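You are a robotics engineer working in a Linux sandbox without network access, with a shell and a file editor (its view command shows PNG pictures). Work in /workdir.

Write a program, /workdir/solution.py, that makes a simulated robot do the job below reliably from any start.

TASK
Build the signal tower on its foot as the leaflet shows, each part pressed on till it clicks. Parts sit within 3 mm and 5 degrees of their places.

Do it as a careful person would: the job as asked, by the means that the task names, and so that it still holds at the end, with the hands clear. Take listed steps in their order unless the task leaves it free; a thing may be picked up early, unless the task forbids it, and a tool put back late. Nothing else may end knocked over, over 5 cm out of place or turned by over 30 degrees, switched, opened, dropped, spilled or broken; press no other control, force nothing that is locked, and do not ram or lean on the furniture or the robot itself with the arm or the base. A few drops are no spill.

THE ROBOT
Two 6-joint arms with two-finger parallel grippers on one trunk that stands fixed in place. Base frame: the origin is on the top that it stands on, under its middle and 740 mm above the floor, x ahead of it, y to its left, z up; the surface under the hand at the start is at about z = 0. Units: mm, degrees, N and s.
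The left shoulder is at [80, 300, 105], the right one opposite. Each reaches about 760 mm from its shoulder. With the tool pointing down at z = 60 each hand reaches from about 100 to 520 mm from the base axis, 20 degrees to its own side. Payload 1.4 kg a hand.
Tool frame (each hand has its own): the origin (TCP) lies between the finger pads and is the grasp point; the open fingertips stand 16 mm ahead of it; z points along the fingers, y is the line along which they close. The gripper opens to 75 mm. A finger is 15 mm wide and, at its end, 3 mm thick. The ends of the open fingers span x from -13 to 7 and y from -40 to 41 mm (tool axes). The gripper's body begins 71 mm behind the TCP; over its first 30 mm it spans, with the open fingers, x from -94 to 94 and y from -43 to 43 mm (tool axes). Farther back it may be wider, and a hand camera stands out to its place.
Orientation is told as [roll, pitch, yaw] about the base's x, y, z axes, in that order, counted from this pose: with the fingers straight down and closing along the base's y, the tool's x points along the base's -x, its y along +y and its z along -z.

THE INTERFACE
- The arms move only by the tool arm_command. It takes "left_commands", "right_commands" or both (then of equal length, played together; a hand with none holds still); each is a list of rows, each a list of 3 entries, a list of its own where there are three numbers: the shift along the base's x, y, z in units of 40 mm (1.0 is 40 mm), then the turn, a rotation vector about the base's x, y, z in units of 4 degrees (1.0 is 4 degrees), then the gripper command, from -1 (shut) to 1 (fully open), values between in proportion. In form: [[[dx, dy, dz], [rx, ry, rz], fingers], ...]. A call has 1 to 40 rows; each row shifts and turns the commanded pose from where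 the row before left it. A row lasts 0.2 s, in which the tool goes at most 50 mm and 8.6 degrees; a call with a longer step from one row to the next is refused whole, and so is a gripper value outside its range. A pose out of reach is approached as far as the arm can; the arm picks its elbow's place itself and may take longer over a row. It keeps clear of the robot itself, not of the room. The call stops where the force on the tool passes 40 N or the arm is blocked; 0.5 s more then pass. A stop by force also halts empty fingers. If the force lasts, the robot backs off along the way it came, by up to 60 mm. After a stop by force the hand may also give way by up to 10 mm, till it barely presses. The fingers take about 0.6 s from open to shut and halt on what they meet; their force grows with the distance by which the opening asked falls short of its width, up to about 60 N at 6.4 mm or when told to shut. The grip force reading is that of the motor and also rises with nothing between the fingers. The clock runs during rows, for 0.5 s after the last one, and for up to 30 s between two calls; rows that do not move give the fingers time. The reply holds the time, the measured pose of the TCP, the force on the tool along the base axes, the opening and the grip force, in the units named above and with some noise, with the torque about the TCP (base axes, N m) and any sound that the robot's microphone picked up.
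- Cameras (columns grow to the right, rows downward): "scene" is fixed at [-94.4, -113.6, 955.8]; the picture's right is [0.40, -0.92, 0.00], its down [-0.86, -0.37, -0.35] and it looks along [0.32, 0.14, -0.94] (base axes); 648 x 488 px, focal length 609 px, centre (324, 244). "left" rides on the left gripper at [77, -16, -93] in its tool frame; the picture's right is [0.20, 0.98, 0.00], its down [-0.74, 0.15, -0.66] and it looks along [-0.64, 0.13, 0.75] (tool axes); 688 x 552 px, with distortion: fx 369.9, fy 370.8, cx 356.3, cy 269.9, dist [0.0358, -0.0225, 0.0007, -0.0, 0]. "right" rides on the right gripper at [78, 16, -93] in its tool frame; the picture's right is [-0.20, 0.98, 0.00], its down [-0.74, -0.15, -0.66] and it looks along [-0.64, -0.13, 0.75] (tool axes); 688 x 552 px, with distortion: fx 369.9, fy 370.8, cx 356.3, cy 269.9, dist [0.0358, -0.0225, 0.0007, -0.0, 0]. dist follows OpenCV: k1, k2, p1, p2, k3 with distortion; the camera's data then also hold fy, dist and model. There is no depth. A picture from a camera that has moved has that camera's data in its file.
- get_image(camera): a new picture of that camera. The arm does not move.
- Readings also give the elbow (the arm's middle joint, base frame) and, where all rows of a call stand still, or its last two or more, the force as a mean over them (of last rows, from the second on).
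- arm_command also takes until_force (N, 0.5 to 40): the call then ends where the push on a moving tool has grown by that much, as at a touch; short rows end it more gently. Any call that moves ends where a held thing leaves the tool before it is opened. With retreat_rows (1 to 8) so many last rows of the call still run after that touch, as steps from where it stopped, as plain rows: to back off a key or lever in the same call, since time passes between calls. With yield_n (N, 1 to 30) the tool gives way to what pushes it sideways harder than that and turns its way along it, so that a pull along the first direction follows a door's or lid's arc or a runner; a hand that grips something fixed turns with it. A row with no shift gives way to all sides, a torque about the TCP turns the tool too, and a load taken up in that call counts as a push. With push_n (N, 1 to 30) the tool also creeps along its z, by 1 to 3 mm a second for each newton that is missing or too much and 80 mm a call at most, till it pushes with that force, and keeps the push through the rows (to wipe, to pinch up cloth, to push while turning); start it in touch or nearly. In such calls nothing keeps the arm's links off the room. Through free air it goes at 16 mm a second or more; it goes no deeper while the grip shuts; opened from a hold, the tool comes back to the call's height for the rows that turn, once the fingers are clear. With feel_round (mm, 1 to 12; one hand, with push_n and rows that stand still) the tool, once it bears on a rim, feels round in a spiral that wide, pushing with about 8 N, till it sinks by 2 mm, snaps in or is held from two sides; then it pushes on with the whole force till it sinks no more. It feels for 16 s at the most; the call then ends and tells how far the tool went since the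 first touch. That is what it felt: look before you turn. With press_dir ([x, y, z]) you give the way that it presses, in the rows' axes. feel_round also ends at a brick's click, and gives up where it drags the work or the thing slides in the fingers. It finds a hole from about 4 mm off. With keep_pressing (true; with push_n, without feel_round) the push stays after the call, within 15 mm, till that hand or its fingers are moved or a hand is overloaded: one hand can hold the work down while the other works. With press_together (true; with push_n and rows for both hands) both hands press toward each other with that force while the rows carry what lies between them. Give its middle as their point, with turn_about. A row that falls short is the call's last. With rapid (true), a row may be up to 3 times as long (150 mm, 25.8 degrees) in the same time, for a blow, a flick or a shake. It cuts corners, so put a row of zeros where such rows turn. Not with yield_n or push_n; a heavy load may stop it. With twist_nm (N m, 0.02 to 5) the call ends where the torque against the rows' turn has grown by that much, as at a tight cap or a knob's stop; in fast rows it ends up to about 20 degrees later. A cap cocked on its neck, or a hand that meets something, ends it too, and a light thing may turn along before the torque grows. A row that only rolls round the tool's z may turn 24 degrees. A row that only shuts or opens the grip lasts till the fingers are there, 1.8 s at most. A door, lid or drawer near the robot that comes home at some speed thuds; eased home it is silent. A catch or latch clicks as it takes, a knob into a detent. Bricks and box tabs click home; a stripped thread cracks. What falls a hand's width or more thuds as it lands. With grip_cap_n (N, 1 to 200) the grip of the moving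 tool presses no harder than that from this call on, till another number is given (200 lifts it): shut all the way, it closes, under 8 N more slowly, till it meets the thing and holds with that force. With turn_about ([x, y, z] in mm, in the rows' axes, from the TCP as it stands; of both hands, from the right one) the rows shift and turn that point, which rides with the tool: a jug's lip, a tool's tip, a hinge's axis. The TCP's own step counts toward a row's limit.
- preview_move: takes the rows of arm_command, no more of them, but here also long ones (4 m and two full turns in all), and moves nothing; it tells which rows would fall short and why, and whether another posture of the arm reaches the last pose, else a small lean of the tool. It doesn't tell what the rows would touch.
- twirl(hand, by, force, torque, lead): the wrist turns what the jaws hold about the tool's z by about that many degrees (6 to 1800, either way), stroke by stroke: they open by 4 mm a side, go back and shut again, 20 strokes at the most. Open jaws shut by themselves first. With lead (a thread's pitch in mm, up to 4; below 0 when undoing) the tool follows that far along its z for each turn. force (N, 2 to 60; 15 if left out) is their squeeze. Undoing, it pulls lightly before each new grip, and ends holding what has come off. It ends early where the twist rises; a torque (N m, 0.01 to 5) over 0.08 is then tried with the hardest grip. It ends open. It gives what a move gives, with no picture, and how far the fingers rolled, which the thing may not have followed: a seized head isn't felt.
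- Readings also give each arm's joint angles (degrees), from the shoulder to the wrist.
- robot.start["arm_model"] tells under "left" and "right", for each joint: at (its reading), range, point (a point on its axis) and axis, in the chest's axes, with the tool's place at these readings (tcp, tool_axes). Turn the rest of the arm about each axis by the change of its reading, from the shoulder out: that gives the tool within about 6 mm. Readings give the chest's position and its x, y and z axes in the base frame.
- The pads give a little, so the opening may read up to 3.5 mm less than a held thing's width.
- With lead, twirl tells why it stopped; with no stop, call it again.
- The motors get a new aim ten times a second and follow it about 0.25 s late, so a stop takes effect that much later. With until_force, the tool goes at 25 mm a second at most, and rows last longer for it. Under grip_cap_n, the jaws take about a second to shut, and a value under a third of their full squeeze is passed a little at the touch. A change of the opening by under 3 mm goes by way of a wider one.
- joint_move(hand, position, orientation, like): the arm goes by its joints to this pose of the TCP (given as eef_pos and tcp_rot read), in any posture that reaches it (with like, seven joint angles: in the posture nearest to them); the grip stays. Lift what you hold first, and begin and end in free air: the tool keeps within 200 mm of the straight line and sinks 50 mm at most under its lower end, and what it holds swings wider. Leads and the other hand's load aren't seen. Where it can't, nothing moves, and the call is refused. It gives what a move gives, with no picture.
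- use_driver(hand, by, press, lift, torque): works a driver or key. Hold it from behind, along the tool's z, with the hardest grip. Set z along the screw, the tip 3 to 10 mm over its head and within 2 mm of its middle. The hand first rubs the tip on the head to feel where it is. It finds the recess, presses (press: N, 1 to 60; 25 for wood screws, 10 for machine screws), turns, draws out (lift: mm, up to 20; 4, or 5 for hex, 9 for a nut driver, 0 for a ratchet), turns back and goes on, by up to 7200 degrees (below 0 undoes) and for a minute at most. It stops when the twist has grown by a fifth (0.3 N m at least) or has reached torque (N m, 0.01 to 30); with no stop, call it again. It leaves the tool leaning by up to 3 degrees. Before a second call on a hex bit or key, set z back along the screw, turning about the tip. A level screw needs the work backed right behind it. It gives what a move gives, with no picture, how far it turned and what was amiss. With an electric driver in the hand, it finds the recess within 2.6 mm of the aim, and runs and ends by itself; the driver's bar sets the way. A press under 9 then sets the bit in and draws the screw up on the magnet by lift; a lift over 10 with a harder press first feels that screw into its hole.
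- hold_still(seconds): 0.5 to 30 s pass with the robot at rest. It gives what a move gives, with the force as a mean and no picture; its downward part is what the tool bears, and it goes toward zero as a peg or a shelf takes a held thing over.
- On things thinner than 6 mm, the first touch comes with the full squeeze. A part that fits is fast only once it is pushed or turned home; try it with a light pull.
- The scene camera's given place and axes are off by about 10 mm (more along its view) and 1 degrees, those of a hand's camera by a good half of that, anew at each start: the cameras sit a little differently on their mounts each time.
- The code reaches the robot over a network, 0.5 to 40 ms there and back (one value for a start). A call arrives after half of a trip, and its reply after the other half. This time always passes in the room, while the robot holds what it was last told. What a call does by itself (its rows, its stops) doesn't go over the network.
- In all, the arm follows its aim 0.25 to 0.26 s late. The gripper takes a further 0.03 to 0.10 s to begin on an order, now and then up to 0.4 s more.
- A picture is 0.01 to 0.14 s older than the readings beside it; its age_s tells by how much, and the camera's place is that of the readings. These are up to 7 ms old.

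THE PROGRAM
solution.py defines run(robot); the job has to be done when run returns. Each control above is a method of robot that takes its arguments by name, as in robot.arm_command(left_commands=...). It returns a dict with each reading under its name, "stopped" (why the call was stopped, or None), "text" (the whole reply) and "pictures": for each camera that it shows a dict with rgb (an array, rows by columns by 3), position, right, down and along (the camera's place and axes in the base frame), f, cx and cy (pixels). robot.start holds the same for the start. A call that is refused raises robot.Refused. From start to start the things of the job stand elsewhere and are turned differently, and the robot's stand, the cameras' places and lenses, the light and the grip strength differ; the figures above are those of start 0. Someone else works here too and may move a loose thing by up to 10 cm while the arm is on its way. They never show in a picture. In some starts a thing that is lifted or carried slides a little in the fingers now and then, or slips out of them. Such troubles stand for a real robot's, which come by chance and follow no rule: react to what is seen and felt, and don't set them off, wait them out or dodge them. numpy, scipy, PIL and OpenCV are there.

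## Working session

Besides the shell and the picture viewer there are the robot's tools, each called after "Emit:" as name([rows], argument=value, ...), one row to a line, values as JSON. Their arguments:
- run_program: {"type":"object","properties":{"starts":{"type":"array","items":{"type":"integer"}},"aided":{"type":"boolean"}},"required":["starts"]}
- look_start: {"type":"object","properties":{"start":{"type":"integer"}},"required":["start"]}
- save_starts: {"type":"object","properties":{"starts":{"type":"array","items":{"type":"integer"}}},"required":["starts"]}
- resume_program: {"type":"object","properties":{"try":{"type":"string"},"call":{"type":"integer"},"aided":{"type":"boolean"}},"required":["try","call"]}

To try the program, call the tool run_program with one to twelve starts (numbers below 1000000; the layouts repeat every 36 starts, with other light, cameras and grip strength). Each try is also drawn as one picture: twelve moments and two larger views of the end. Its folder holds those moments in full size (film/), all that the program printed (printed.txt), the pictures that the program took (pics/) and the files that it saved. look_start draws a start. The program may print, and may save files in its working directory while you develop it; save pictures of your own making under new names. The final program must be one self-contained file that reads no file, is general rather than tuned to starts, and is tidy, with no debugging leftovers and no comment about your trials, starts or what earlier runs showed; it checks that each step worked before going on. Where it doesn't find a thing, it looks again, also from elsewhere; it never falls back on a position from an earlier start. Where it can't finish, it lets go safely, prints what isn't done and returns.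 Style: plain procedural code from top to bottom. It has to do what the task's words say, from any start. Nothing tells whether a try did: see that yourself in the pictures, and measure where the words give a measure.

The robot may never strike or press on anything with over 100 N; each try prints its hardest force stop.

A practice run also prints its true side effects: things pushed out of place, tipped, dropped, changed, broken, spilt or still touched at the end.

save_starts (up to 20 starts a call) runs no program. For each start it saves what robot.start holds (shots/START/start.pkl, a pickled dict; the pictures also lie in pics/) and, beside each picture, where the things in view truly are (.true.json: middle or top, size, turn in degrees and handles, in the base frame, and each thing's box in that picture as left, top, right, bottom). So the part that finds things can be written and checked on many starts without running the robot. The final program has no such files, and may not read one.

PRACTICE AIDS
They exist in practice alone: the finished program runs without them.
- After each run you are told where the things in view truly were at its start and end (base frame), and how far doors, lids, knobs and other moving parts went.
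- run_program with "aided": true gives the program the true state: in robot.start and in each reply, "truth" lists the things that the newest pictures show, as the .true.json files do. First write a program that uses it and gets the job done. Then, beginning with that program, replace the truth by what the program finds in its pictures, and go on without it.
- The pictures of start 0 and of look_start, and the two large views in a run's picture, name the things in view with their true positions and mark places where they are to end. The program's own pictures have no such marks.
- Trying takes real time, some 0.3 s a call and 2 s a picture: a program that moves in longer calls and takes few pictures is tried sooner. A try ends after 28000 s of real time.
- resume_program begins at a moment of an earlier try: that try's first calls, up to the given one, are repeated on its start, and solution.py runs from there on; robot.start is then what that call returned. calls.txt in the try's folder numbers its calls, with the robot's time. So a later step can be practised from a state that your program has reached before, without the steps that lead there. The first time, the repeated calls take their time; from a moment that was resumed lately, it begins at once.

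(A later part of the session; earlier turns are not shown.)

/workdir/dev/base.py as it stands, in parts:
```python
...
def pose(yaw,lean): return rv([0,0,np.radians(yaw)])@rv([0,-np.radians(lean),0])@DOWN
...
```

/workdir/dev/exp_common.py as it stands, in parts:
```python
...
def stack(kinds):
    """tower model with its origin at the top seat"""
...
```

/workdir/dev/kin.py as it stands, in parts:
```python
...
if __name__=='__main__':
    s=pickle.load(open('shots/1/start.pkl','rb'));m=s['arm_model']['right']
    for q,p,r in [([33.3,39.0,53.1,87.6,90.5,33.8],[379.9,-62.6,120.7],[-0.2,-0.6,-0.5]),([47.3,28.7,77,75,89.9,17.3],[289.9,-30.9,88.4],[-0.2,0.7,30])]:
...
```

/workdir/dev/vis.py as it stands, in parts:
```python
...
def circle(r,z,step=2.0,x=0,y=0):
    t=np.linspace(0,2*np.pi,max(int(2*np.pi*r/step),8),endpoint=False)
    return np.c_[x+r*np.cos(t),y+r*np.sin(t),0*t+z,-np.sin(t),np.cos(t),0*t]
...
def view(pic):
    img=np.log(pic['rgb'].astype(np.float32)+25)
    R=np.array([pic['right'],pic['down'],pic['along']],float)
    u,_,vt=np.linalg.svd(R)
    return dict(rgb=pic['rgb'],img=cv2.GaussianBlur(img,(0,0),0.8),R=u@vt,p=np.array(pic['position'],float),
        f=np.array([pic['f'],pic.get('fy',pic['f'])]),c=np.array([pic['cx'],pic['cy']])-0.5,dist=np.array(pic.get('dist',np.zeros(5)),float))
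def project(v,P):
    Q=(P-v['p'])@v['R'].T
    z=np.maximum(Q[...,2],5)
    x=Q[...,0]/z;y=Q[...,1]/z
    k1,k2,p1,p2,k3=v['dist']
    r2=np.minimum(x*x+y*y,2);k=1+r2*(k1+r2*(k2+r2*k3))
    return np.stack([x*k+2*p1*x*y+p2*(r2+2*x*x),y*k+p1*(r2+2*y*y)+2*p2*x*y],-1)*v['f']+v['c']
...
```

View /workdir/dev/v.png

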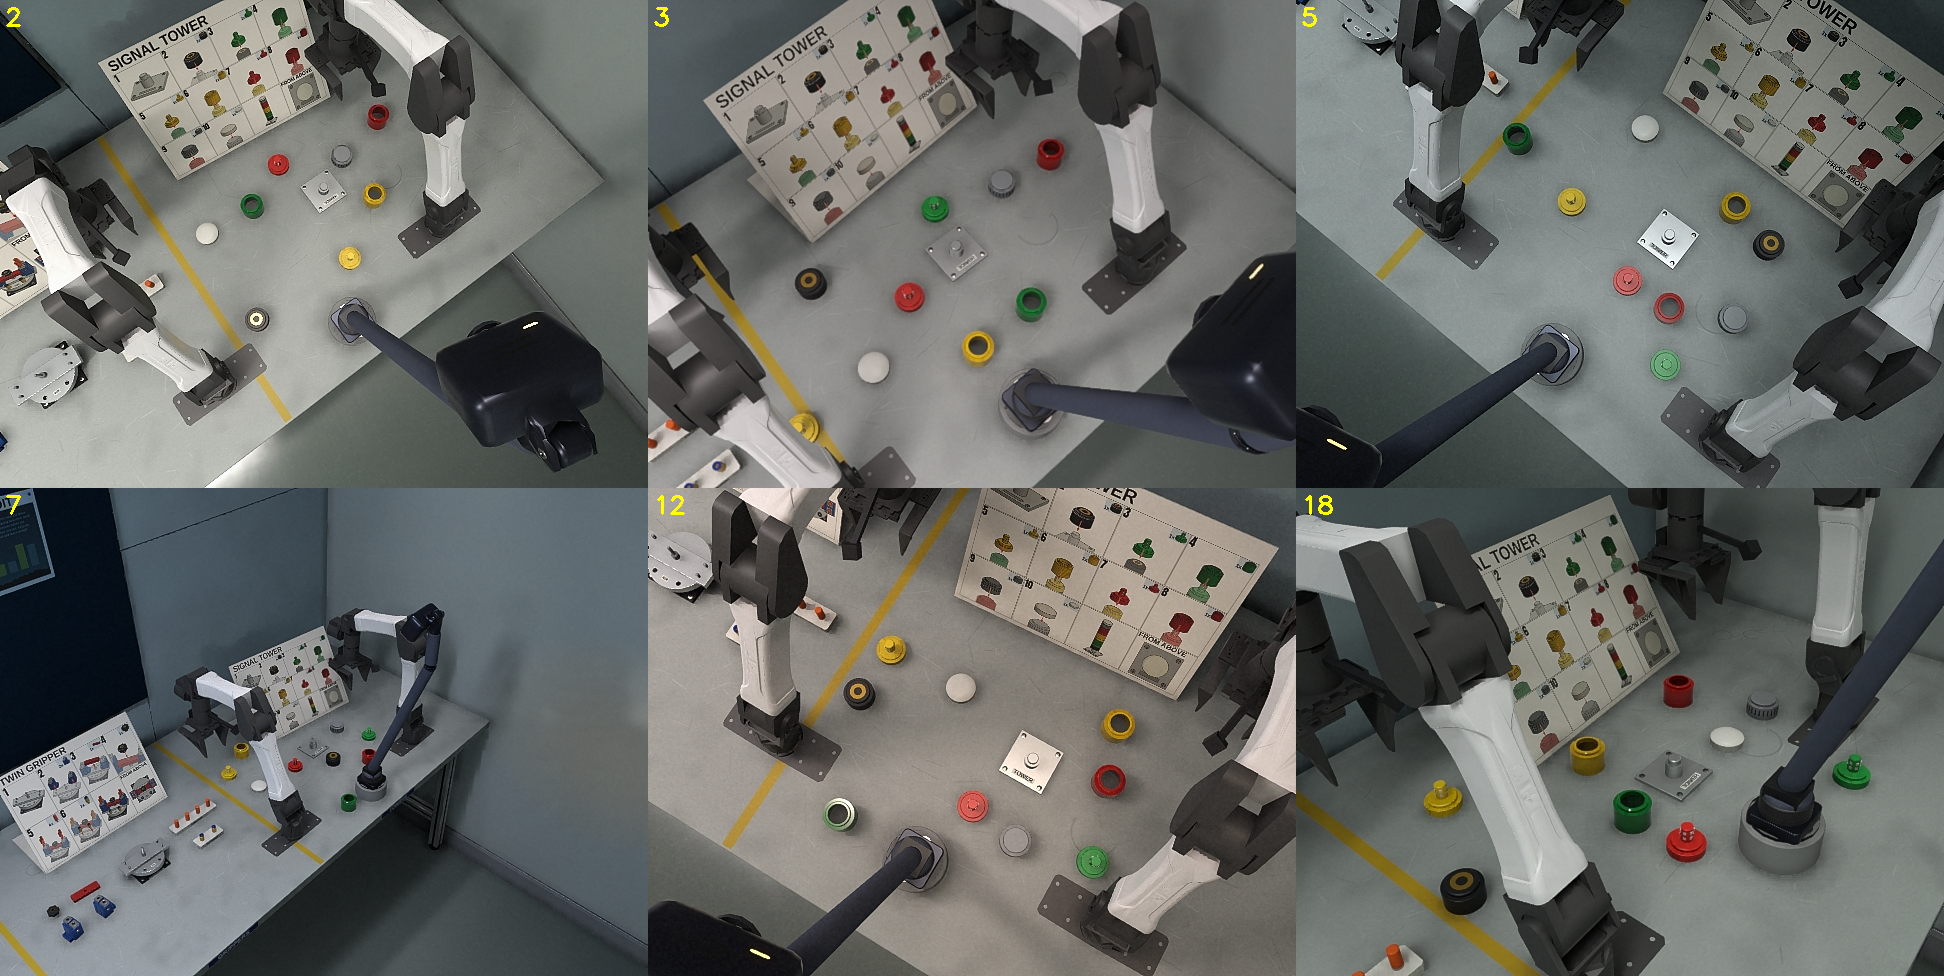

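```bash
cd /workdir; mkdir -p src; cat > src/a_head.py <<'E'
"""Builds the signal tower on its foot, part by part, and presses each part on till it clicks.

Lengths are in mm and angles in degrees, in the robot's base frame. The scene camera finds
the things roughly; each grasp and each joint is then lined up with the hand's own camera.
"""
import re

import cv2
import numpy as np
from scipy.sparse.csgraph import dijkstra
from scipy.spatial.transform import Rotation

# The parts in the leaflet's order.
ORDER = ['black base', 'green lamp', 'green lens', 'yellow lamp', 'yellow lens',
         'red lamp', 'red lens', 'grey buzzer', 'white cap']

# For each kind, about its own axis: how much it adds to the tower, its full height, the height
# at which the fingertips grasp it, its solids (radius, bottom, top) and its edges (radius, height).
KINDS = {
    'foot': dict(rise=26, height=36, solids=[(12.3, 6, 26), (9, 26, 35.3)],
                 rings=[(12.5, 6), (12.3, 26), (9, 26), (8.7, 35.3)]),
    'base': dict(rise=24, height=29, grasp=7, solids=[(25, 0, 24), (20, 24, 28.6)],
                 rings=[(25, 0), (25, 24), (20, 24), (19.8, 28.6), (13.4, 29), (6.7, 29)]),
    'lamp': dict(rise=12, height=38, grasp=3, solids=[(25, 0, 12), (20, 12, 16.4), (8, 17, 38)],
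                 rings=[(25, 0), (25, 11.7), (20, 12), (20, 16.2), (8, 17), (8, 37.5)]),
    'lens': dict(rise=32, height=37, grasp=10, solids=[(25, 0, 32), (20, 32, 36.4)],
                 rings=[(25, 0), (24.8, 31.7), (20, 32), (20, 36), (15.7, 37)]),
    'buzzer': dict(rise=22, height=27, grasp=6, solids=[(25, 0, 22), (20, 22, 26.4)],
                   rings=[(25, 0), (25, 21.6), (20, 22), (20, 26)]),
    'cap': dict(rise=17, height=17, grasp=3, solids=[(25, 0, 12)], rings=[(25, 0), (25, 12)]),
}
RADIUS = 25                                     # of every part
BOARD = (193, 210, 265)                         # a standing leaflet: depth, half width, height

HANDS = {'left': -1, 'right': 1}                # the side of the tool's y that its camera is on
JOINTS = [0, 1, 3, 4, 5, 6]                     # the readings that belong to moving joints
OPEN = 75                                       # the full opening of the fingers
PAD = np.array([-2, 0, 17.0])                   # the middle of the fingertips, in the tool frame
UP = np.array([0, 0, 1.0])
DOWN = np.diag([-1.0, 1, -1])                   # the tool's axes with the fingers straight down

S = {}                                          # the robot, its last reply and what is known


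# ---------------------------------------------------------------- geometry

def unit(v):
    return v / np.maximum(np.linalg.norm(v, axis=-1, keepdims=True), 1e-9)


def norm(v):
    return np.linalg.norm(v, axis=-1)


def turn(vector):
    return Rotation.from_rotvec(np.asarray(vector, float), degrees=True).as_matrix()


def turn_of(matrix):
    return Rotation.from_matrix(matrix).as_rotvec(degrees=True)


def between(a, b):
    """The shortest turn from direction a to direction b."""
    axis = np.cross(a, b)
    return turn(unit(axis) * np.degrees(np.arctan2(norm(axis), a @ b)))


def attitude(yaw, lean):
    """The tool's axes with the fingers leaning forward from straight down, heading along yaw."""
    return turn(np.multiply.outer(yaw, UP)) @ turn(np.multiply.outer(lean, [0, -1, 0])) @ DOWN


def kind_of(name):
    return KINDS[name.split()[-1]]


def seat_height(count):
    """Where the next part sits on a tower of so many parts."""
    return sum(kind_of(name)['rise'] for name in ['foot'] + ORDER[:count])


def tower_height(count):
    last = kind_of((['foot'] + ORDER)[count])
    return seat_height(count) - last['rise'] + last['height']


E
cat > src/b_arm.py <<'E'
# ---------------------------------------------------------------- the arms' reach and room

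def forward(hand, angles):
    """Joint points, joint axes, TCP and tool axes for rows of joint angles."""
    model = S['model'][hand]
    R = np.tile(np.eye(3), (len(angles), 1, 1))
    shift = np.array(S['reply']['chest position'], float)
    points, axes = [], []
    for angle, j in zip(angles.T, JOINTS):
        axis = unit(np.array(model['axis'][j]))
        points.append(R @ model['point'][j] + shift)
        axes.append(R @ axis)
        R = R @ turn(np.outer(angle - model['at'][j], axis))
        shift = points[-1] - R @ model['point'][j]
    tool = R @ np.transpose(model['tool_axes'])
    return np.stack(points, 1), np.stack(axes, 1), R @ model['tcp'] + shift, tool


def arm_base(hand):
    return np.array(S['model'][hand]['point'][0][:2])


def bearing(hand, p):
    d = np.asarray(p)[..., :2] - arm_base(hand)
    return np.degrees(np.arctan2(d[..., 1], d[..., 0]))


def joint_angles(hand):
    return np.array(S['reply'][hand + '_joint angles'])[JOINTS]


def inverse(hand, p, R):
    """Joint angles for rows of poses, and how far each stays from the joints' limits."""
    angles = np.tile([0, 25, 75, 60, 90, 0.0], (len(p), 1))
    angles[:, 0] = bearing(hand, p) * S['model'][hand]['axis'][0][2]
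    for _ in range(16):
        points, axes, p_now, R_now = forward(hand, angles)
        error = np.c_[p - p_now, 3.5 * turn_of(R @ R_now.transpose(0, 2, 1))]
        J = np.concatenate([np.cross(axes, p_now[:, None] - points) * np.pi / 180, 3.5 * axes], 2)
        step = np.linalg.solve(J @ J.transpose(0, 2, 1) + 0.03 * np.eye(6), J @ error[..., None])[..., 0]
        angles += step / np.maximum(np.abs(step).max(1, keepdims=True) / 25, 1)
    low, high = np.array(S['model'][hand]['range'])[JOINTS].T
    slack = np.minimum(angles - low - [0, 0, 15, 0, 15, 0], high - angles).min(1)
    return angles, np.where(norm(error) < 1, slack, -99)


def hand_balls(hand, gap):
    """Balls (x, y, z, radius) in the tool frame that fill the fingers, the gripper and its camera."""
    balls = [(x, side * (gap + thick) / 2, z, thick / 2)
             for z, far, thick in ((15, -6, 4), (3, -17, 6), (-11, -29, 8), (-22, -38, 12),
                                   (-36, -54, 18), (-52, -72, 25))
             for x in np.linspace(5 - thick / 2, far, 2 - far // 22) for side in (-1, 1)]
    balls += [(x, y, -81, 20) for x in np.linspace(-12, -74, 4) for y in np.linspace(-50, 50, 5)]
    balls += [(-44, 0, z, 36) for z in (-115, -145, -175)]
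    side = HANDS[hand]
    return np.array(balls + [(88, 16 * side, -103, 26), (55, 12 * side, -120, 14), (20, 6 * side, -125, 16)])


def body(hand, angles, gap, load=None):
    """Centres (by rows of joint angles) and radii of the balls that fill an arm and its load."""
    points, axes, p, R = forward(hand, angles)
    balls = hand_balls(hand, gap)
    if load is not None:
        balls = np.vstack([balls, load])
    centres = [p[:, None] + balls[:, :3] @ R.transpose(0, 2, 1)]
    radii = list(balls[:, 3])
    for a, b, shares, radius in ((1, 2, (0.3, 0.45, 0.6, 0.75), 36), (1, 2, (0.9, 1), 52),
                                 (2, 3, (0.15,), 52), (2, 3, (0.35, 0.5, 0.65, 0.8), 36),
                                 (2, 3, (1,), 46), (3, 4, (0.6, 1, 1.2), 42)):
        centres.append(np.stack([points[:, a] + s * (points[:, b] - points[:, a]) for s in shares], 1))
        radii += [radius] * len(shares)
    return np.concatenate(centres, 1), np.array(radii)


def posts():
    """The fixed parts of the robot as upright cylinders (x, y, radius, top)."""
    return [(0, 0, 50, 110), (0, 0, 26, 700)] + [(*arm_base(hand), 55, 150) for hand in HANDS]


E
cat > dev/lib.py <<'E'
import glob,pickle,json,numpy as np,cv2,sys,time
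src=''.join(open(f).read() for f in sorted(glob.glob('/workdir/src/[a-z]_*.py')))
exec(compile(src,'sol','exec'),globals())
STARTS=sorted(int(f.split('/')[-2]) for f in glob.glob('/workdir/shots/*/start.pkl'))
def load(s):
    st=pickle.load(open(f'/workdir/shots/{s}/start.pkl','rb'));S.clear();S['reply']=st;S['model']=st['arm_model'];return st
def truth(s,cam='scene'):
    return json.load(open(f'/workdir/shots/{s}/pics/000_{cam}.true.json'))['things']
def short(n):
    return {'black terminal base':'black base','white top cap':'white cap'}.get(n,n.replace(' unit',''))
def mont(ims,out='/workdir/dev/v.png',cols=4,sc=0.7):
    ims=[cv2.resize(i,None,fx=sc,fy=sc,interpolation=cv2.INTER_AREA if sc<1 else cv2.INTER_CUBIC) for i in ims]
    H=max(i.shape[0] for i in ims);W=max(i.shape[1] for i in ims)
    rows=(len(ims)+cols-1)//cols
    o=np.zeros((rows*H,cols*W,3),np.uint8)
    for k,i in enumerate(ims): o[k//cols*H:k//cols*H+i.shape[0],k%cols*W:k%cols*W+i.shape[1]]=i
    cv2.imwrite(out,o[:,:,::-1])
E
cat > dev/t1.py <<'E'
exec(open('/workdir/dev/lib.py').read())
import vis
ims=[]
for s in (18,31,33,2):
    st=load(s);v=vis.view(st['pictures']['scene']);im=(255*(v['rgb']/255.)**.6).astype(np.uint8);im=cv2.resize(im,None,fx=1.5,fy=1.5)
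    for h in HANDS:
        c,r=body(h,joint_angles(h)[None],75)
        for p,rr in zip(c[0],r):
            u=vis.project(v,p)*1.5;cv2.circle(im,(int(u[0]),int(u[1])),int(1.5*rr*v['f'][0]/((p-v['p'])@v['R'][2])),(255,255,0),1)
    for x,y,r,t in posts():
        for z in np.linspace(0,t,5):
            U=vis.project(v,vis.circle(r,z,4,x,y)[:,:3])*1.5;cv2.polylines(im,[U.astype(np.int32)],True,(0,255,255))
    ims.append(im)
mont(ims,cols=2,sc=1)
t=time.time();q,sl=inverse('right',np.tile([300,-100,100.],(500,1)),attitude(np.linspace(-100,160,500),np.full(500,20.)));print(time.time()-t,sl[::25].round(0))
E
python3 dev/t1.py
```

```text
0.039833784103393555 [-25. -13.   0.  11.  16.  21.  26.  30.  34.  36.  38.  38.  37.  35.
  32.  28.  24.  19.  14.   6.]
```

View /workdir/dev/v.png

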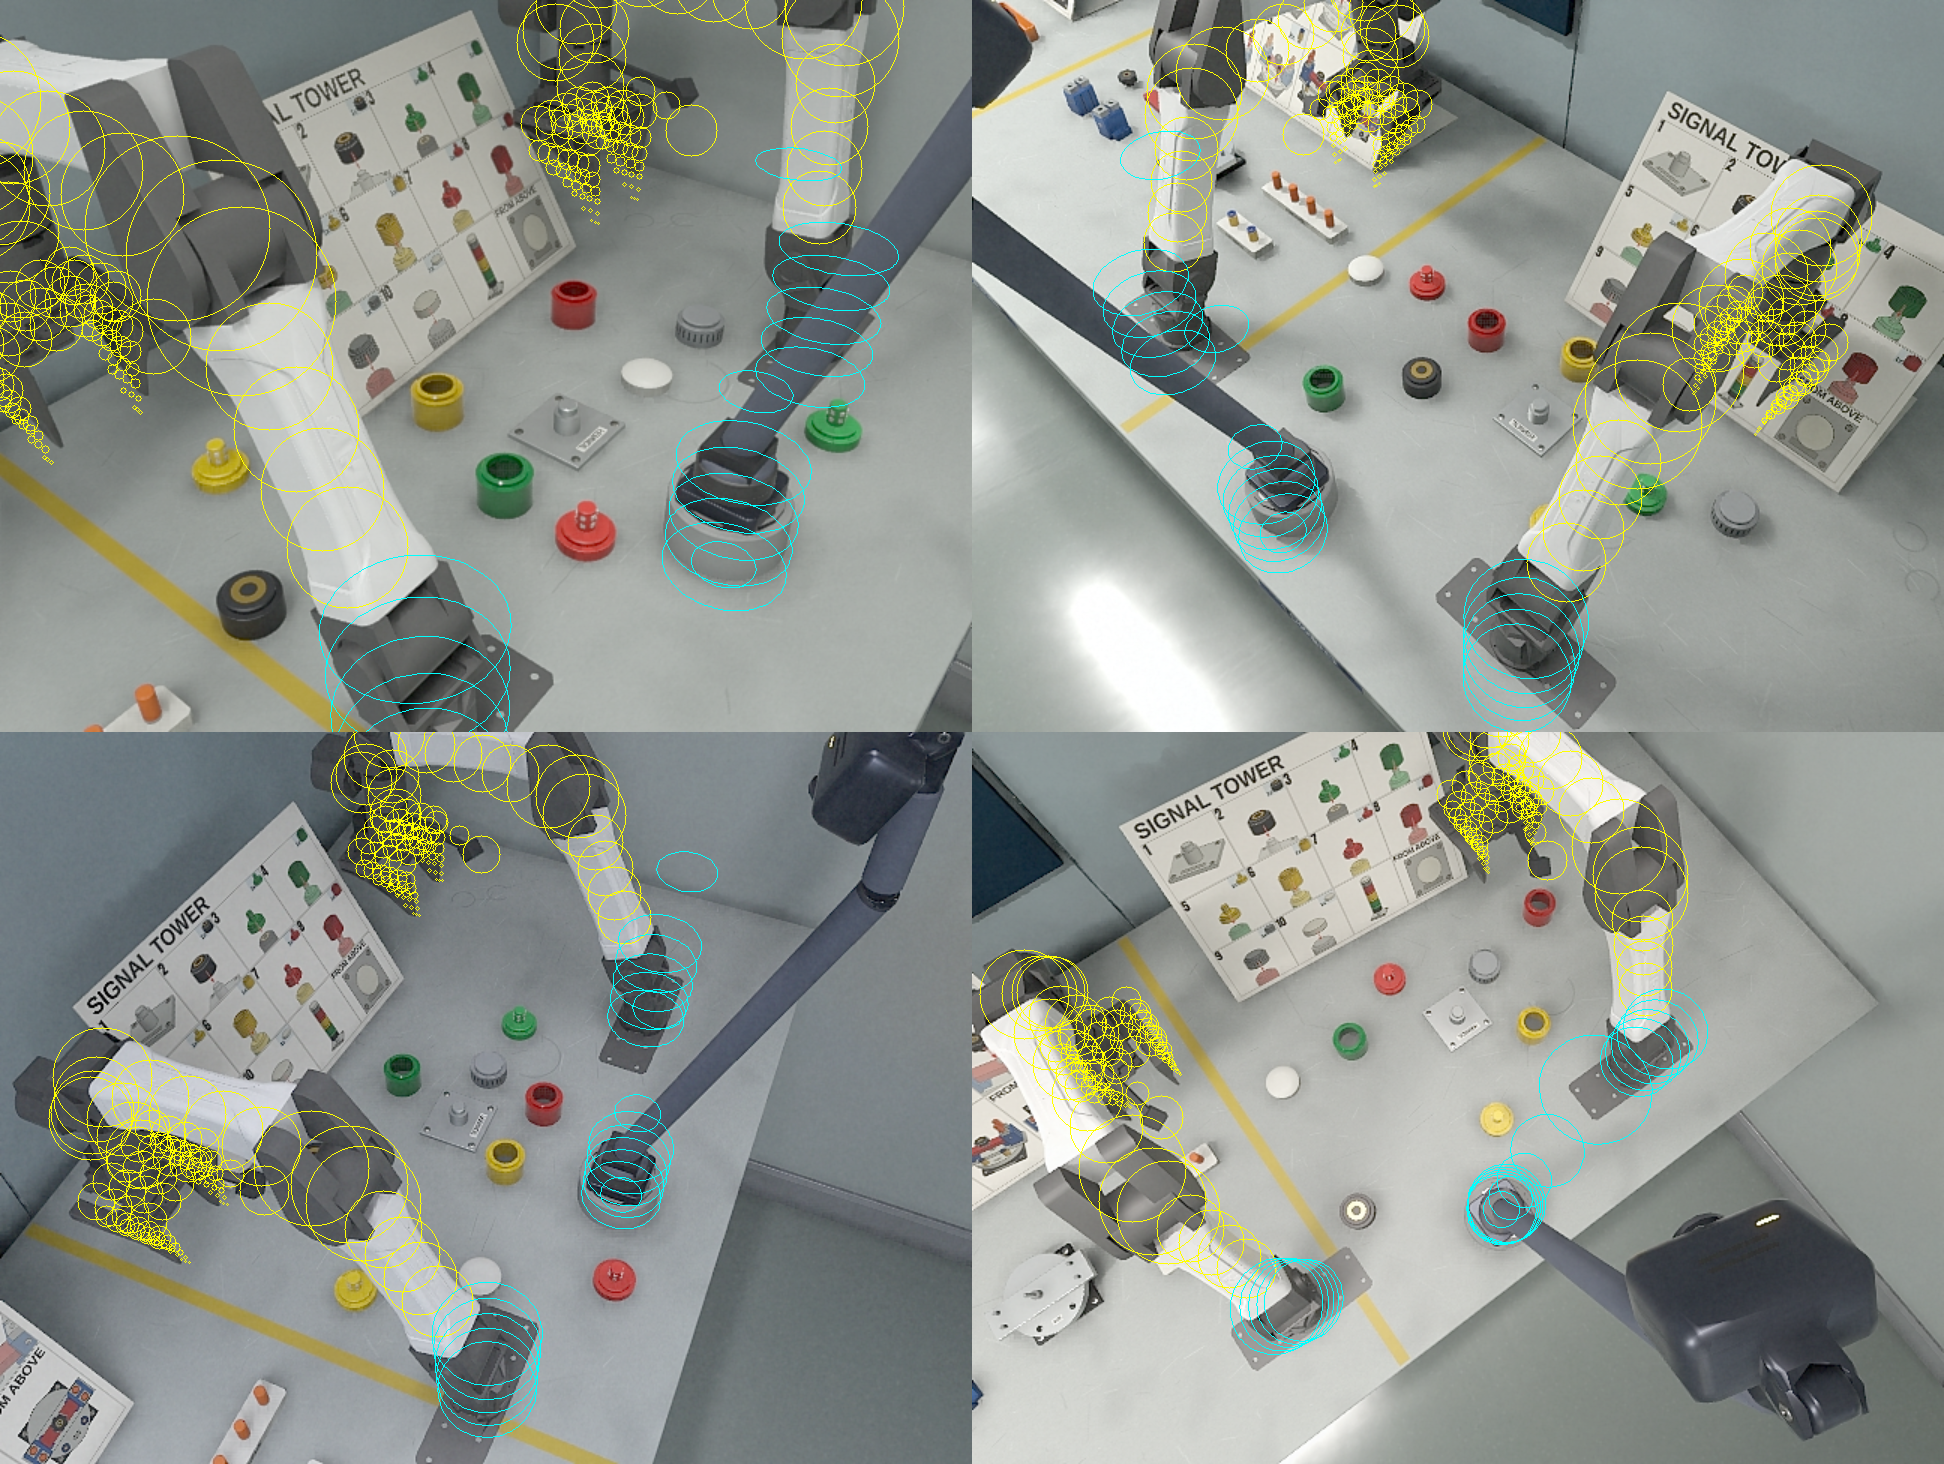

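```bash
cd /workdir; python3 - <<'E'
s=open('src/b_arm.py').read()
s=s.replace("""    return [(0, 0, 50, 110), (0, 0, 26, 700)] + [(*arm_base(hand), 55, 150) for hand in HANDS]""",
"""    mast = [(0, 0, 50, 95), (-15, 0, 40, 170), (-70, 0, 50, 330)]
    return mast + [(*arm_base(hand), 48, 150) for hand in HANDS]""")
open('src/b_arm.py','w').write(s)
E
cat > src/c_fit.py <<'E'
# ---------------------------------------------------------------- fitting shapes to pictures

def view_of(picture):
    """A picture with its camera, ready for measuring."""
    u, _, vt = np.linalg.svd(np.array([picture['right'], picture['down'], picture['along']], float))
    image = cv2.GaussianBlur(np.log(picture['rgb'].astype(np.float32) + 25), (0, 0), 0.8)
    return dict(image=image, mask=np.zeros(image.shape[:2], np.float32),
                p=np.array(picture['position'], float), R=u @ vt,
                f=np.array([picture['f'], picture.get('fy', picture['f'])]),
                c=np.array([picture['cx'], picture['cy']]) - 0.5,
                dist=np.array(picture.get('dist', np.zeros(5)), float))


def project(view, P):
    Q = (P - view['p']) @ view['R'].T
    x, y = Q[..., 0] / np.maximum(Q[..., 2], 5), Q[..., 1] / np.maximum(Q[..., 2], 5)
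    k1, k2, p1, p2, k3 = view['dist']
    r2 = np.minimum(x * x + y * y, 2)
    k = 1 + r2 * (k1 + r2 * (k2 + r2 * k3))
    bent = [x * k + 2 * p1 * x * y + p2 * (r2 + 2 * x * x), y * k + p1 * (r2 + 2 * y * y) + 2 * p2 * x * y]
    return np.stack(bent, -1) * view['f'] + view['c']


def sample(image, uv, outside=None):
    """The image's values at any array of pixel positions."""
    flat = uv.reshape(-1, 2).astype(np.float32)
    grid = np.vstack([flat, np.zeros((-len(flat) % 1024, 2), np.float32)]).reshape(-1, 1024, 2)
    border = cv2.BORDER_REPLICATE if outside is None else cv2.BORDER_CONSTANT
    out = cv2.remap(image, grid, None, cv2.INTER_LINEAR, borderMode=border, borderValue=outside or 0)
    return out.reshape(-1, *image.shape[2:])[:len(flat)].reshape(*uv.shape[:-1], *image.shape[2:])


def in_sight(view, uv):
    return sample(view['mask'], uv, outside=1) < 0.01


def masked(view, P):
    """The view with the hull of these points blanked out."""
    mask = view['mask'].copy()
    cv2.fillConvexPoly(mask, cv2.convexHull(project(view, P).astype(np.int32)), 1)
    return dict(view, mask=mask)


def circle(r, z, step=2.0, x=0, y=0):
    """Points (x, y, z) and tangents along a level circle."""
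    t = np.linspace(0, 2 * np.pi, max(int(2 * np.pi * r / step), 8), endpoint=False)
    return np.c_[x + r * np.cos(t), y + r * np.sin(t), 0 * t + z, -np.sin(t), np.cos(t), 0 * t]


def line(a, b, step=2.0):
    d = np.subtract(b, a)
    count = max(int(norm(d) / step), 1)
    return np.c_[a + np.outer((np.arange(count) + 0.5) / count, d), np.tile(unit(d), (count, 1))]


def polygon(corners, step):
    return np.vstack([line(corners[i - 1], corners[i], step) for i in range(len(corners))])


def tower_shape(count):
    """The visible top of a tower of so many parts, with its origin on the next seat."""
    names = (['foot'] + ORDER[:count])[-4:]
    shape = dict(solids=[], rings=[])
    z = -sum(kind_of(name)['rise'] for name in names)
    for name in names:
        kind, shown = kind_of(name), None if name == names[-1] else 1
        shape['solids'] += [(r, low + z, high + z) for r, low, high in kind['solids'][:shown]]
        shape['rings'] += [(r, height + z) for r, height in kind['rings'][:shown]]
        if name == 'foot':
            corners = np.array([(1, 1), (-1, 1), (-1, -1), (1, -1)])
            screws = [circle(4.3, z + 6.3, 2, *(32.5 * corner)) for corner in corners]
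            plate = [polygon(np.c_[40 * corners, np.full(4, z + height)], 2.5) for height in (0, 6)]
            shape['marks'] = np.vstack(screws + plate)
            shape['box'] = (40, z, z + 6)
        z += kind['rise']
    return shape


def outline(shape, eye, step):
    """Points and tangents of the edges of a shape that show from eye (in the shape's own frame)."""
    lines = [circle(r, z, step) for r, z in shape['rings']] + [shape.get('marks', np.zeros((0, 6)))]
    for r, low, high in shape['solids']:
        half = np.arccos(r / max(norm(eye[:2]), r))
        for t in np.arctan2(eye[1], eye[0]) + np.array([-half, half]):
            x, y = r * np.cos(t), r * np.sin(t)
            lines.append(line((x, y, low + 0.5), (x, y, high - 0.5), step))
    E = np.vstack(lines)
    P, ray = E[:, :3], eye - E[:, :3] + 1e-6
    a, b = norm(ray[:, :2]) ** 2, (ray[:, :2] * P[:, :2]).sum(1)
    shown = np.ones(len(E), bool)
    for r, low, high in shape['solids']:
        root = np.sqrt(np.maximum(b * b - a * (norm(P[:, :2]) ** 2 - (r - 0.3) ** 2), 0))
        ends = (np.array([[low + 0.1], [high - 0.3]]) - P[:, 2]) / ray[:, 2]
        enter = np.maximum(np.maximum((-b - root) / a, ends.min(0)), 1e-3)
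        shown &= np.minimum((root - b) / a, ends.max(0)) < enter + 1e-3
    if 'box' in shape:
        half, low, high = shape['box']
        rise = P + ray * ((high - P[:, 2]) / ray[:, 2])[:, None]
        shown &= (P[:, 2] > low + 1) | ((np.abs(P[:, :2]) > half - 0.1) & (P[:, :2] * ray[:, :2] > 0)).any(1)
    return E[shown]


def edge_pixels(view, E):
    """Where these edge points are in the picture, and the normals of the edges there."""
    uv = project(view, E[:, :3])
    along = unit(project(view, E[:, :3] + 0.2 * E[:, 3:]) - uv)
    return uv, along[:, ::-1] * [1, -1]


def placed(view, shape, p, R, step=2.0):
    """The edge points of a shape at a pose that are in sight: in space, in pixels, and their normals."""
    E = outline(shape, (view['p'] - p) @ R, step)
    E = np.c_[E[:, :3] @ R.T + p, E[:, 3:] @ R.T]
    uv, normal = edge_pixels(view, E)
    keep = in_sight(view, uv)
    return E[keep, :3], uv[keep], normal[keep]


def nearest_edges(view, uv, normal, reach):
    """For each pixel, how far along its normal the best edge lies, and how strong that is."""
    offsets = np.arange(-reach - 1.5, reach + 1.6, 0.5)
    across = uv[:, None] + normal[:, None] * offsets[:, None]
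    along = normal[:, None, ::-1] * [1, -1]
    profile = sum(sample(view['image'], across + s * along) for s in (-1.5, 0, 1.5)) / 3
    slope, offsets = norm(profile[:, 2:] - profile[:, :-2]), offsets[2:-2]
    before, here, after = slope[:, :-2], slope[:, 1:-1], slope[:, 2:]
    worth = np.sqrt(here) * ((here >= after) & (here > before)) * np.exp(-0.5 * (offsets / (0.6 * reach + 0.5)) ** 2)
    best = np.arange(len(uv)), worth.argmax(1)
    curve = np.minimum(before[best] - 2 * here[best] + after[best], -1e-6)
    offset = offsets[best[1]] + 0.25 * np.clip((before[best] - after[best]) / curve, -1, 1)
    return offset, here[best] * (worth[best] > 0)


def refine(view, shape, p, R, spread=(30, 30, 30, 5, 5, 10), reaches=(6, 4, 3, 2, 2, 1.5, 1.5), step=2.0):
    """Draws a shape onto the picture's edges; spread tells how far each number of the pose may be off."""
    p0, R0, stiffness = p, R, 1 / np.array(spread, float) ** 2
    for reach in reaches:
        P, uv, normal = placed(view, shape, p, R, step)
        if len(P) < 20:
            return dict(p=p, R=R, share=0)
        offset, strength = nearest_edges(view, uv, normal, reach)
        moves = np.array([0 * P + e for e in np.eye(3)] + [np.cross(e, P - p) * np.pi / 180 for e in R.T])
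        J = ((project(view, P + 0.1 * moves) - uv) * normal).sum(2).T * 10
        back, x = np.r_[p0 - p, turn_of(R.T @ R0)], np.zeros(6)
        for _ in range(6):
            weight = 0.5 * np.clip(strength / 0.08, 0, 1) ** 2 / (1 + ((offset - J @ x) / (0.3 * reach)) ** 2) ** 2
            x = np.linalg.solve(J.T @ (J * weight[:, None]) + np.diag(stiffness),
                                J.T @ (weight * offset) + stiffness * back)
        p, R = p + x[:3], R @ turn(x[3:])
    return dict(p=p, R=R, share=np.mean((np.abs(offset - J @ x) < 0.9) & (strength > 0.025)))


def edge_scores(view, image, uv, normal, reach):
    """From -1 to 1: how well the picture's edges run across these normals."""
    along = normal[..., ::-1] * [1, -1]
    good, bad = (norm(sample(image, uv + reach * d) - sample(image, uv - reach * d)) for d in (normal, along))
    return (good - bad) / (good + bad + 0.06) * in_sight(view, uv)


def locate(view, shape, p, R, span, depth, tilt=5):
    """The best fit of a shape within span sideways and depth along its axis of a guessed pose."""
    P, _, normal = placed(view, shape, p, R, 3.0)
    if len(P) < 15:
        return dict(p=p, R=R, share=0)
    steps = np.arange(-span, span + 0.1, 2)
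    shifts = np.array([(x, y, z) for z in np.linspace(-depth, depth, 3 if depth < 10 else 5)
                       for x in steps for y in steps if x * x + y * y <= span * span]) @ R.T
    pixels = 2 * view['f'][0] / norm(p - view['p'])
    image = cv2.GaussianBlur(view['image'], (0, 0), max(0.35 * pixels, 0.3))
    scores = edge_scores(view, image, project(view, P + shifts[:, None]), normal, max(pixels / 2, 1)).mean(1)
    fits = []
    while len(fits) < 6 and scores.max() > -1:
        shift = shifts[scores.argmax()]
        scores[norm(shifts - shift) < 4.4] = -1
        fits.append(refine(view, shape, p + shift, R, (30, 30, 30, tilt, tilt, 10)))
    return max(fits, key=lambda fit: fit['share'])


E
sed -i '/rise = P + ray/d' src/c_fit.py
cat > src/d_find.py <<'E'
# ---------------------------------------------------------------- finding the things

def ring_maps(view, xs, ys):
    """For each kind, how well its main edges fit at each place of a grid on the table."""
    step = xs[1] - xs[0]
    dx, dy = np.meshgrid(*[np.arange(-16, 17) * step] * 2, indexing='ij')
    angle, maps = 2 * np.arctan2(dy, dx), {}

    def ring(r, z):
        if (r, z) not in maps:
            uv = project(view, np.stack(np.meshgrid(xs, ys, z, indexing='ij'), -1)[:, :, 0])
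            gx, gy = np.gradient(cv2.GaussianBlur(sample(view['image'], uv), (0, 0), 0.6), axis=(0, 1))
            scale = in_sight(view, uv) / ((gx * gx + gy * gy).sum(2) + 0.03 ** 2)
            kernel = np.exp(-0.5 * ((np.hypot(dx, dy) - r) / 1.5) ** 2)
            fields = (gx * gx - gy * gy).sum(2) * scale, (2 * gx * gy).sum(2) * scale
            maps[r, z] = sum(cv2.filter2D(field, -1, kernel * wave(angle) / kernel.sum())
                             for field, wave in zip(fields, (np.cos, np.sin)))
        return maps[r, z]

    return {kind: (ring(25, 0) + ring(25, KINDS[kind]['solids'][0][2]) + ring(20, top)) / 3
            for kind, top in (('base', 27), ('lamp', 15), ('lens', 35), ('cap', 15))}


E
cat > dev/t2.py <<'E'
exec(open('/workdir/dev/lib.py').read())
xs=np.arange(-100,560,2.);ys=np.arange(-560,560,2.)
ims=[]
for s in (2,7,18,5):
    st=load(s);v=view_of(st['pictures']['scene']);t=time.time();M=ring_maps(v,xs,ys);print(time.time()-t)
    m=np.max(list(M.values()),0)
    uv=project(v,np.stack(np.meshgrid(xs,ys,15,indexing='ij'),-1)[:,:,0])
    ims.append(sample(st['pictures']['scene']['rgb'],uv)[::-1,::-1]);ims.append(np.repeat(np.clip(m*400,0,255).astype(np.uint8)[::-1,::-1,None],3,2))
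mont(ims,cols=4,sc=0.85)
E
python3 dev/t2.py
```

```text
0.2818753719329834
0.25220751762390137
0.25052857398986816
0.24658751487731934
```

View /workdir/dev/v.png

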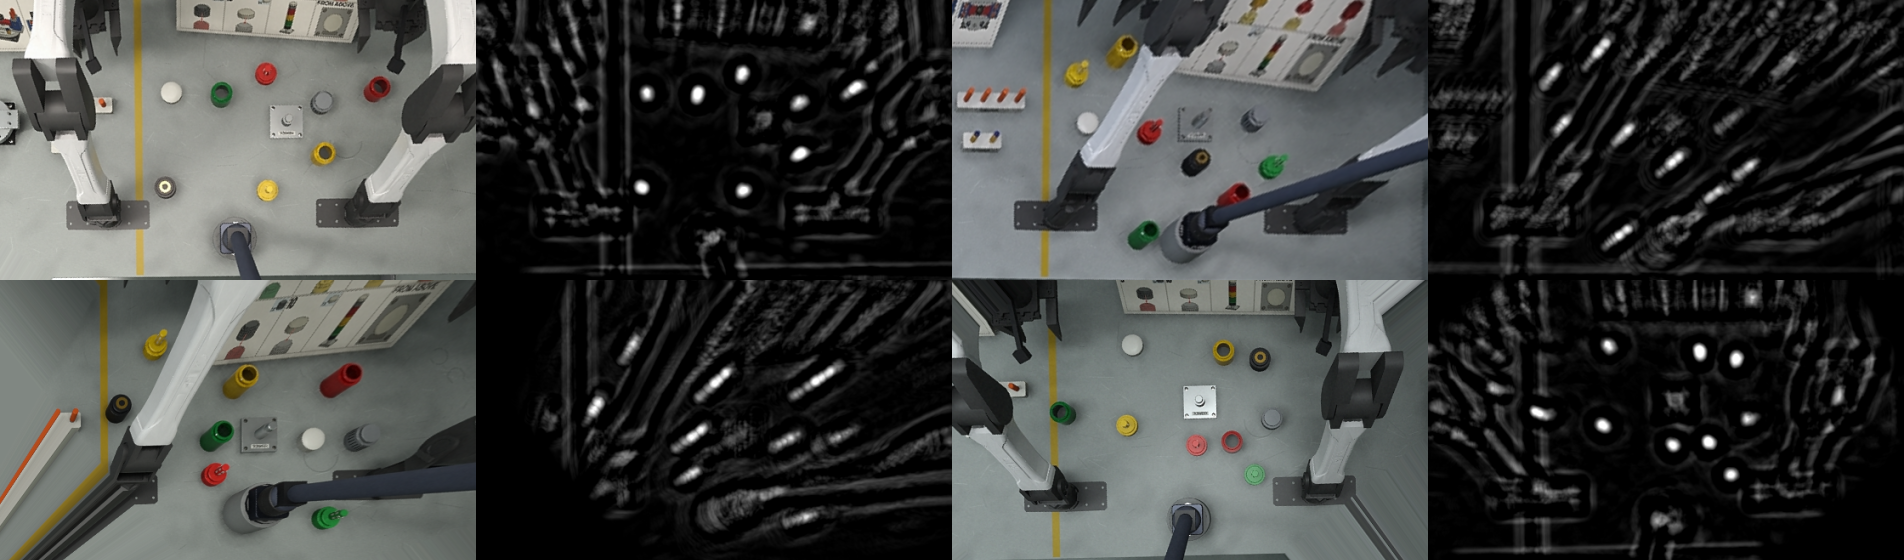

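```bash
cd /workdir; cat > dev/t3.py <<'E'
exec(open('/workdir/dev/lib.py').read())
xs=np.arange(-100,560,2.);ys=np.arange(-560,560,2.)
grid=np.stack(np.meshgrid(xs,ys,0,indexing='ij'),-1)[:,:,0]
def colours(view,kind,p):
    k=KINDS[kind];eye=view['p']-p;top=k['solids'][0][2]
    facing=lambda P:P[P[:,:2]@eye[:2]>0.3*norm(P[:,:2])*norm(eye[:2])]
    def col(P):
        uv=project(view,P[:,:3]+p);ok=in_sight(view,uv)
        return np.median(sample(view['image'],uv[ok]),0) if ok.sum()>3 else np.full(3,np.nan)
    table=col(np.vstack([facing(circle(r,0,4)) for r in (34,38,42)]))
    rim=col(np.vstack([circle(22,top),circle(18,top+4),facing(circle(25,top/2))]))
    ring=col(circle(10,k['height'] if kind!='lamp' else 17))
    mid=col(circle(3,k['height']))
    return table,rim-table,ring-table,mid-table
rows=[]
for s in STARTS:
    st=load(s);v=view_of(st['pictures']['scene']);M=ring_maps(v,xs,ys);M['buzzer']=M['base']
    T=[(short(t['name']),np.array(t['centre'][:2])) for t in truth(s) if short(t['name']) in ORDER]
    m=np.max(list(M.values()),0);C=[]
    while len(C)<20 and m.max()>0.2:
        i=np.unravel_index(m.argmax(),m.shape);c=grid[i];near=norm(grid-c)<28;pk=m[i];m[norm(grid-c)<45]=0
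        F={}
        for k in M:
            p=grid[np.unravel_index(np.where(near,M[k],-1).argmax(),m.shape)]
            f=refine(v,KINDS[k],p,np.eye(3),(10,10,1,.3,.3,1),(2,1.5,1.5),3.)
            P,uv,n=placed(v,KINDS[k],f['p'],f['R'])
            F[k]=(f['p'],f['share'],edge_scores(v,v['image'],uv,n,1).mean() if len(uv) else 0,*colours(v,k,f['p']))
        C.append([c,pk,F])
    D=np.array([c[0][:2]-t for c in C for n,t in T]);off=D[np.argmax([(norm(D-d)<12).sum()-norm(d)/50 for d in D])];off=D[norm(D-off)<14].mean(0)
    for c,pk,F in C:
        lab=[n for n,t in T if norm(c[:2]-t-off)<32]
        rows.append((s,lab[0] if lab else '-',c,pk,F))
    miss=[n for n,t in T if not any(r[0]==s and r[1]==n for r in rows)]
    if miss: print(s,off.round(),miss,end='; ')
pickle.dump(rows,open('dev/rows.pkl','wb'))
E
time python3 dev/t3.py
```

```text
4 [10.  4.] ['grey buzzer']; 11 [ 10. -11.] ['green lamp']; 26 [-12.  17.] ['green lamp']; 31 [52. 36.] ['yellow lamp']; 33 [8. 3.] ['black base']; 38 [-1. -0.] ['green lamp']; 40 [25. -4.] ['grey buzzer']; 45 [-6. 19.] ['red lens']; 60 [ 4. -0.] ['green lens', 'white cap']; 103 [-34.  13.] ['red lens']; 
real	1m22.826s
user	1m18.679s
sys	0m2.870s
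```

```bash
cd /workdir; cat > dev/t4.py <<'E'
exec(open('/workdir/dev/lib.py').read())
rows=pickle.load(open('dev/rows.pkl','rb'))
np.set_printoptions(precision=2,suppress=True,linewidth=200)
pc=lambda a:np.nanpercentile(a,[0,3,50,97,100])
for n in ORDER:
    R=[r for r in rows if r[1]==n];k=n.split()[1]
    print(n,len(R),'pk',pc([r[3] for r in R]),'edge',pc([r[4][k][2] for r in R]),'share',pc([r[4][k][1] for r in R]))
    c=np.array([r[4][k][4] for r in R]);print('   L',pc(c.mean(1)),'r-g',pc(c[:,0]-c[:,1]),'g-b',pc(c[:,1]-c[:,2]))
    for j,nm in ((5,'ring'),(6,'mid')):
        c=np.array([r[4][k][j] for r in R]);print('   ',nm,'L',pc(c.mean(1)),'sat',pc(np.ptp(c,axis=1)))
    if k in('lamp','lens'):
        o='lens' if k=='lamp' else 'lamp';print('   edge diff',pc([r[4][k][2]-r[4][o][2] for r in R]),'share diff',pc([r[4][k][1]-r[4][o][1] for r in R]))
R=[r for r in rows if r[1]=='-'];print('none',len(R),pc([r[3] for r in R]),pc([max(f[2] for f in r[4].values()) for r in R]))
E
python3 dev/t4.py
```

```text
black base 75 pk [0.66 0.67 0.81 0.86 0.88] edge [0.54 0.56 0.65 0.69 0.69] share [0.49 0.59 0.8  0.9  0.93]
   L [-1.04 -0.99 -0.73 -0.43 -0.4 ] r-g [-0.03  0.01  0.03  0.06  0.07] g-b [-0.03 -0.03  0.    0.05  0.06]
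    ring L [-0.59 -0.46 -0.12  0.39  0.45] sat [0.12 0.16 0.68 0.79 0.8 ]
    mid L [-1.06 -0.99 -0.68 -0.33 -0.29] sat [0.04 0.1  0.23 0.49 0.68]
green lamp 72 pk [0.34 0.53 0.8  0.86 0.86] edge [0.22 0.29 0.47 0.55 0.56] share [0.32 0.43 0.73 0.89 0.93]
   L [-0.57 -0.54 -0.45 -0.17 -0.1 ] r-g [-0.83 -0.81 -0.59 -0.28 -0.27] g-b [0.24 0.25 0.45 0.56 0.57]
    ring L [-0.57 -0.55 -0.4  -0.14 -0.07] sat [0.27 0.31 0.63 0.8  0.87]
    mid L [-0.44 -0.41 -0.33 -0.03  0.04] sat [0.21 0.32 0.65 0.86 0.88]
   edge diff [-0.16 -0.1   0.01  0.18  0.2 ] share diff [-0.11 -0.05  0.14  0.3   0.34]
green lens 76 pk [0.36 0.54 0.84 0.88 0.9 ] edge [0.37 0.47 0.58 0.64 0.66] share [0.43 0.48 0.68 0.88 0.96]
   L [-0.85 -0.76 -0.65  0.17  0.38] r-g [-0.78 -0.74 -0.59 -0.07 -0.01] g-b [0.01 0.08 0.41 0.5  0.53]
    ring L [-1.4  -1.33 -0.68 -0.44 -0.37] sat [0.   0.   0.03 0.55 0.73]
    mid L [-1.54 -1.32 -0.61 -0.43 -0.33] sat [0.   0.   0.02 0.41 0.54]
   edge diff [0.02 0.06 0.13 0.31 0.36] share diff [-0.11 -0.09  0.09  0.31  0.5 ]
yellow lamp 75 pk [0.33 0.51 0.85 0.88 0.88] edge [0.17 0.31 0.48 0.54 0.59] share [0.4  0.5  0.69 0.84 0.85]
   L [-0.28 -0.26 -0.15  0.01  0.04] r-g [-0.    0.04  0.15  0.18  0.19] g-b [0.17 0.41 0.78 1.25 1.36]
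    ring L [-0.3  -0.28 -0.12  0.04  0.07] sat [0.11 0.5  0.98 1.48 1.54]
    mid L [-0.25 -0.16 -0.03  0.13  0.14] sat [0.01 0.46 1.06 1.57 1.83]
   edge diff [-0.1  -0.06  0.01  0.14  0.19] share diff [-0.06 -0.02  0.16  0.33  0.34]
yellow lens 76 pk [0.47 0.62 0.89 0.92 0.93] edge [0.29 0.48 0.62 0.66 0.67] share [0.42 0.46 0.59 0.72 0.8 ]
   L [-0.51 -0.33 -0.21  0.09  0.32] r-g [0.05 0.13 0.18 0.21 0.24] g-b [0.1  0.37 0.89 1.07 1.11]
    ring L [-1.08 -1.02 -0.65 -0.45 -0.43] sat [0.03 0.04 0.23 0.91 1.33]
    mid L [-1.14 -1.04 -0.57 -0.41 -0.37] sat [0.   0.01 0.05 0.95 1.32]
   edge diff [0.04 0.09 0.15 0.27 0.3 ] share diff [-0.18 -0.12  0.07  0.19  0.22]
red lamp 76 pk [0.27 0.49 0.85 0.88 0.89] edge [0.12 0.26 0.49 0.53 0.6 ] share [0.25 0.41 0.7  0.85 0.91]
   L [-0.61 -0.56 -0.41 -0.11 -0.1 ] r-g [-0.07  0.45  0.8   1.06  1.14] g-b [-0.48  0.    0.02  0.05  0.06]
    ring L [-0.6  -0.59 -0.36 -0.1  -0.06] sat [0.48 0.56 0.84 1.13 1.21]
    mid L [-0.5  -0.43 -0.31 -0.02  0.02] sat [0.49 0.58 0.92 1.17 1.27]
   edge diff [-0.17 -0.08 -0.01  0.13  0.28] share diff [-0.07 -0.05  0.18  0.32  0.53]
red lens 75 pk [0.31 0.61 0.87 0.91 0.92] edge [0.41 0.47 0.6  0.65 0.66] share [0.36 0.39 0.61 0.84 0.92]
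   L [-0.75 -0.73 -0.61  0.04  0.21] r-g [0.16 0.36 0.86 1.06 1.09] g-b [-0.02 -0.01  0.01  0.03  0.13]
    ring L [-1.3  -1.27 -0.64 -0.44 -0.42] sat [0.02 0.03 0.11 0.93 1.16]
    mid L [-1.29 -1.23 -0.58 -0.39 -0.38] sat [0.   0.01 0.03 0.82 1.1 ]
   edge diff [0.02 0.05 0.14 0.31 0.41] share diff [-0.17 -0.08  0.12  0.3   0.52]
grey buzzer 74 pk [0.31 0.36 0.57 0.68 0.69] edge [0.25 0.32 0.43 0.5  0.52] share [0.36 0.52 0.73 0.86 0.87]
   L [-0.41 -0.28 -0.12 -0.05 -0.04] r-g [-0.01 -0.    0.    0.01  0.02] g-b [-0.04 -0.04 -0.03 -0.01 -0.01]
    ring L [-0.36 -0.16 -0.01  0.05  0.06] sat [0.02 0.02 0.03 0.04 0.06]
    mid L [-0.53 -0.15 -0.01  0.05  0.07] sat [0.02 0.02 0.03 0.04 0.06]
white cap 74 pk [0.58 0.6  0.79 0.84 0.85] edge [0.49 0.54 0.69 0.79 0.8 ] share [0.53 0.6  0.91 1.   1.  ]
   L [0.06 0.19 0.25 0.34 0.4 ] r-g [0.   0.01 0.03 0.04 0.04] g-b [-0.02  0.    0.02  0.02  0.03]
    ring L [0.15 0.25 0.32 0.45 0.49] sat [0.01 0.02 0.04 0.05 0.06]
    mid L [0.14 0.25 0.32 0.45 0.49] sat [0.   0.02 0.04 0.06 0.06]
none 847 [0.26 0.31 0.38 0.55 0.64] [0.09 0.17 0.25 0.41 0.65]
```

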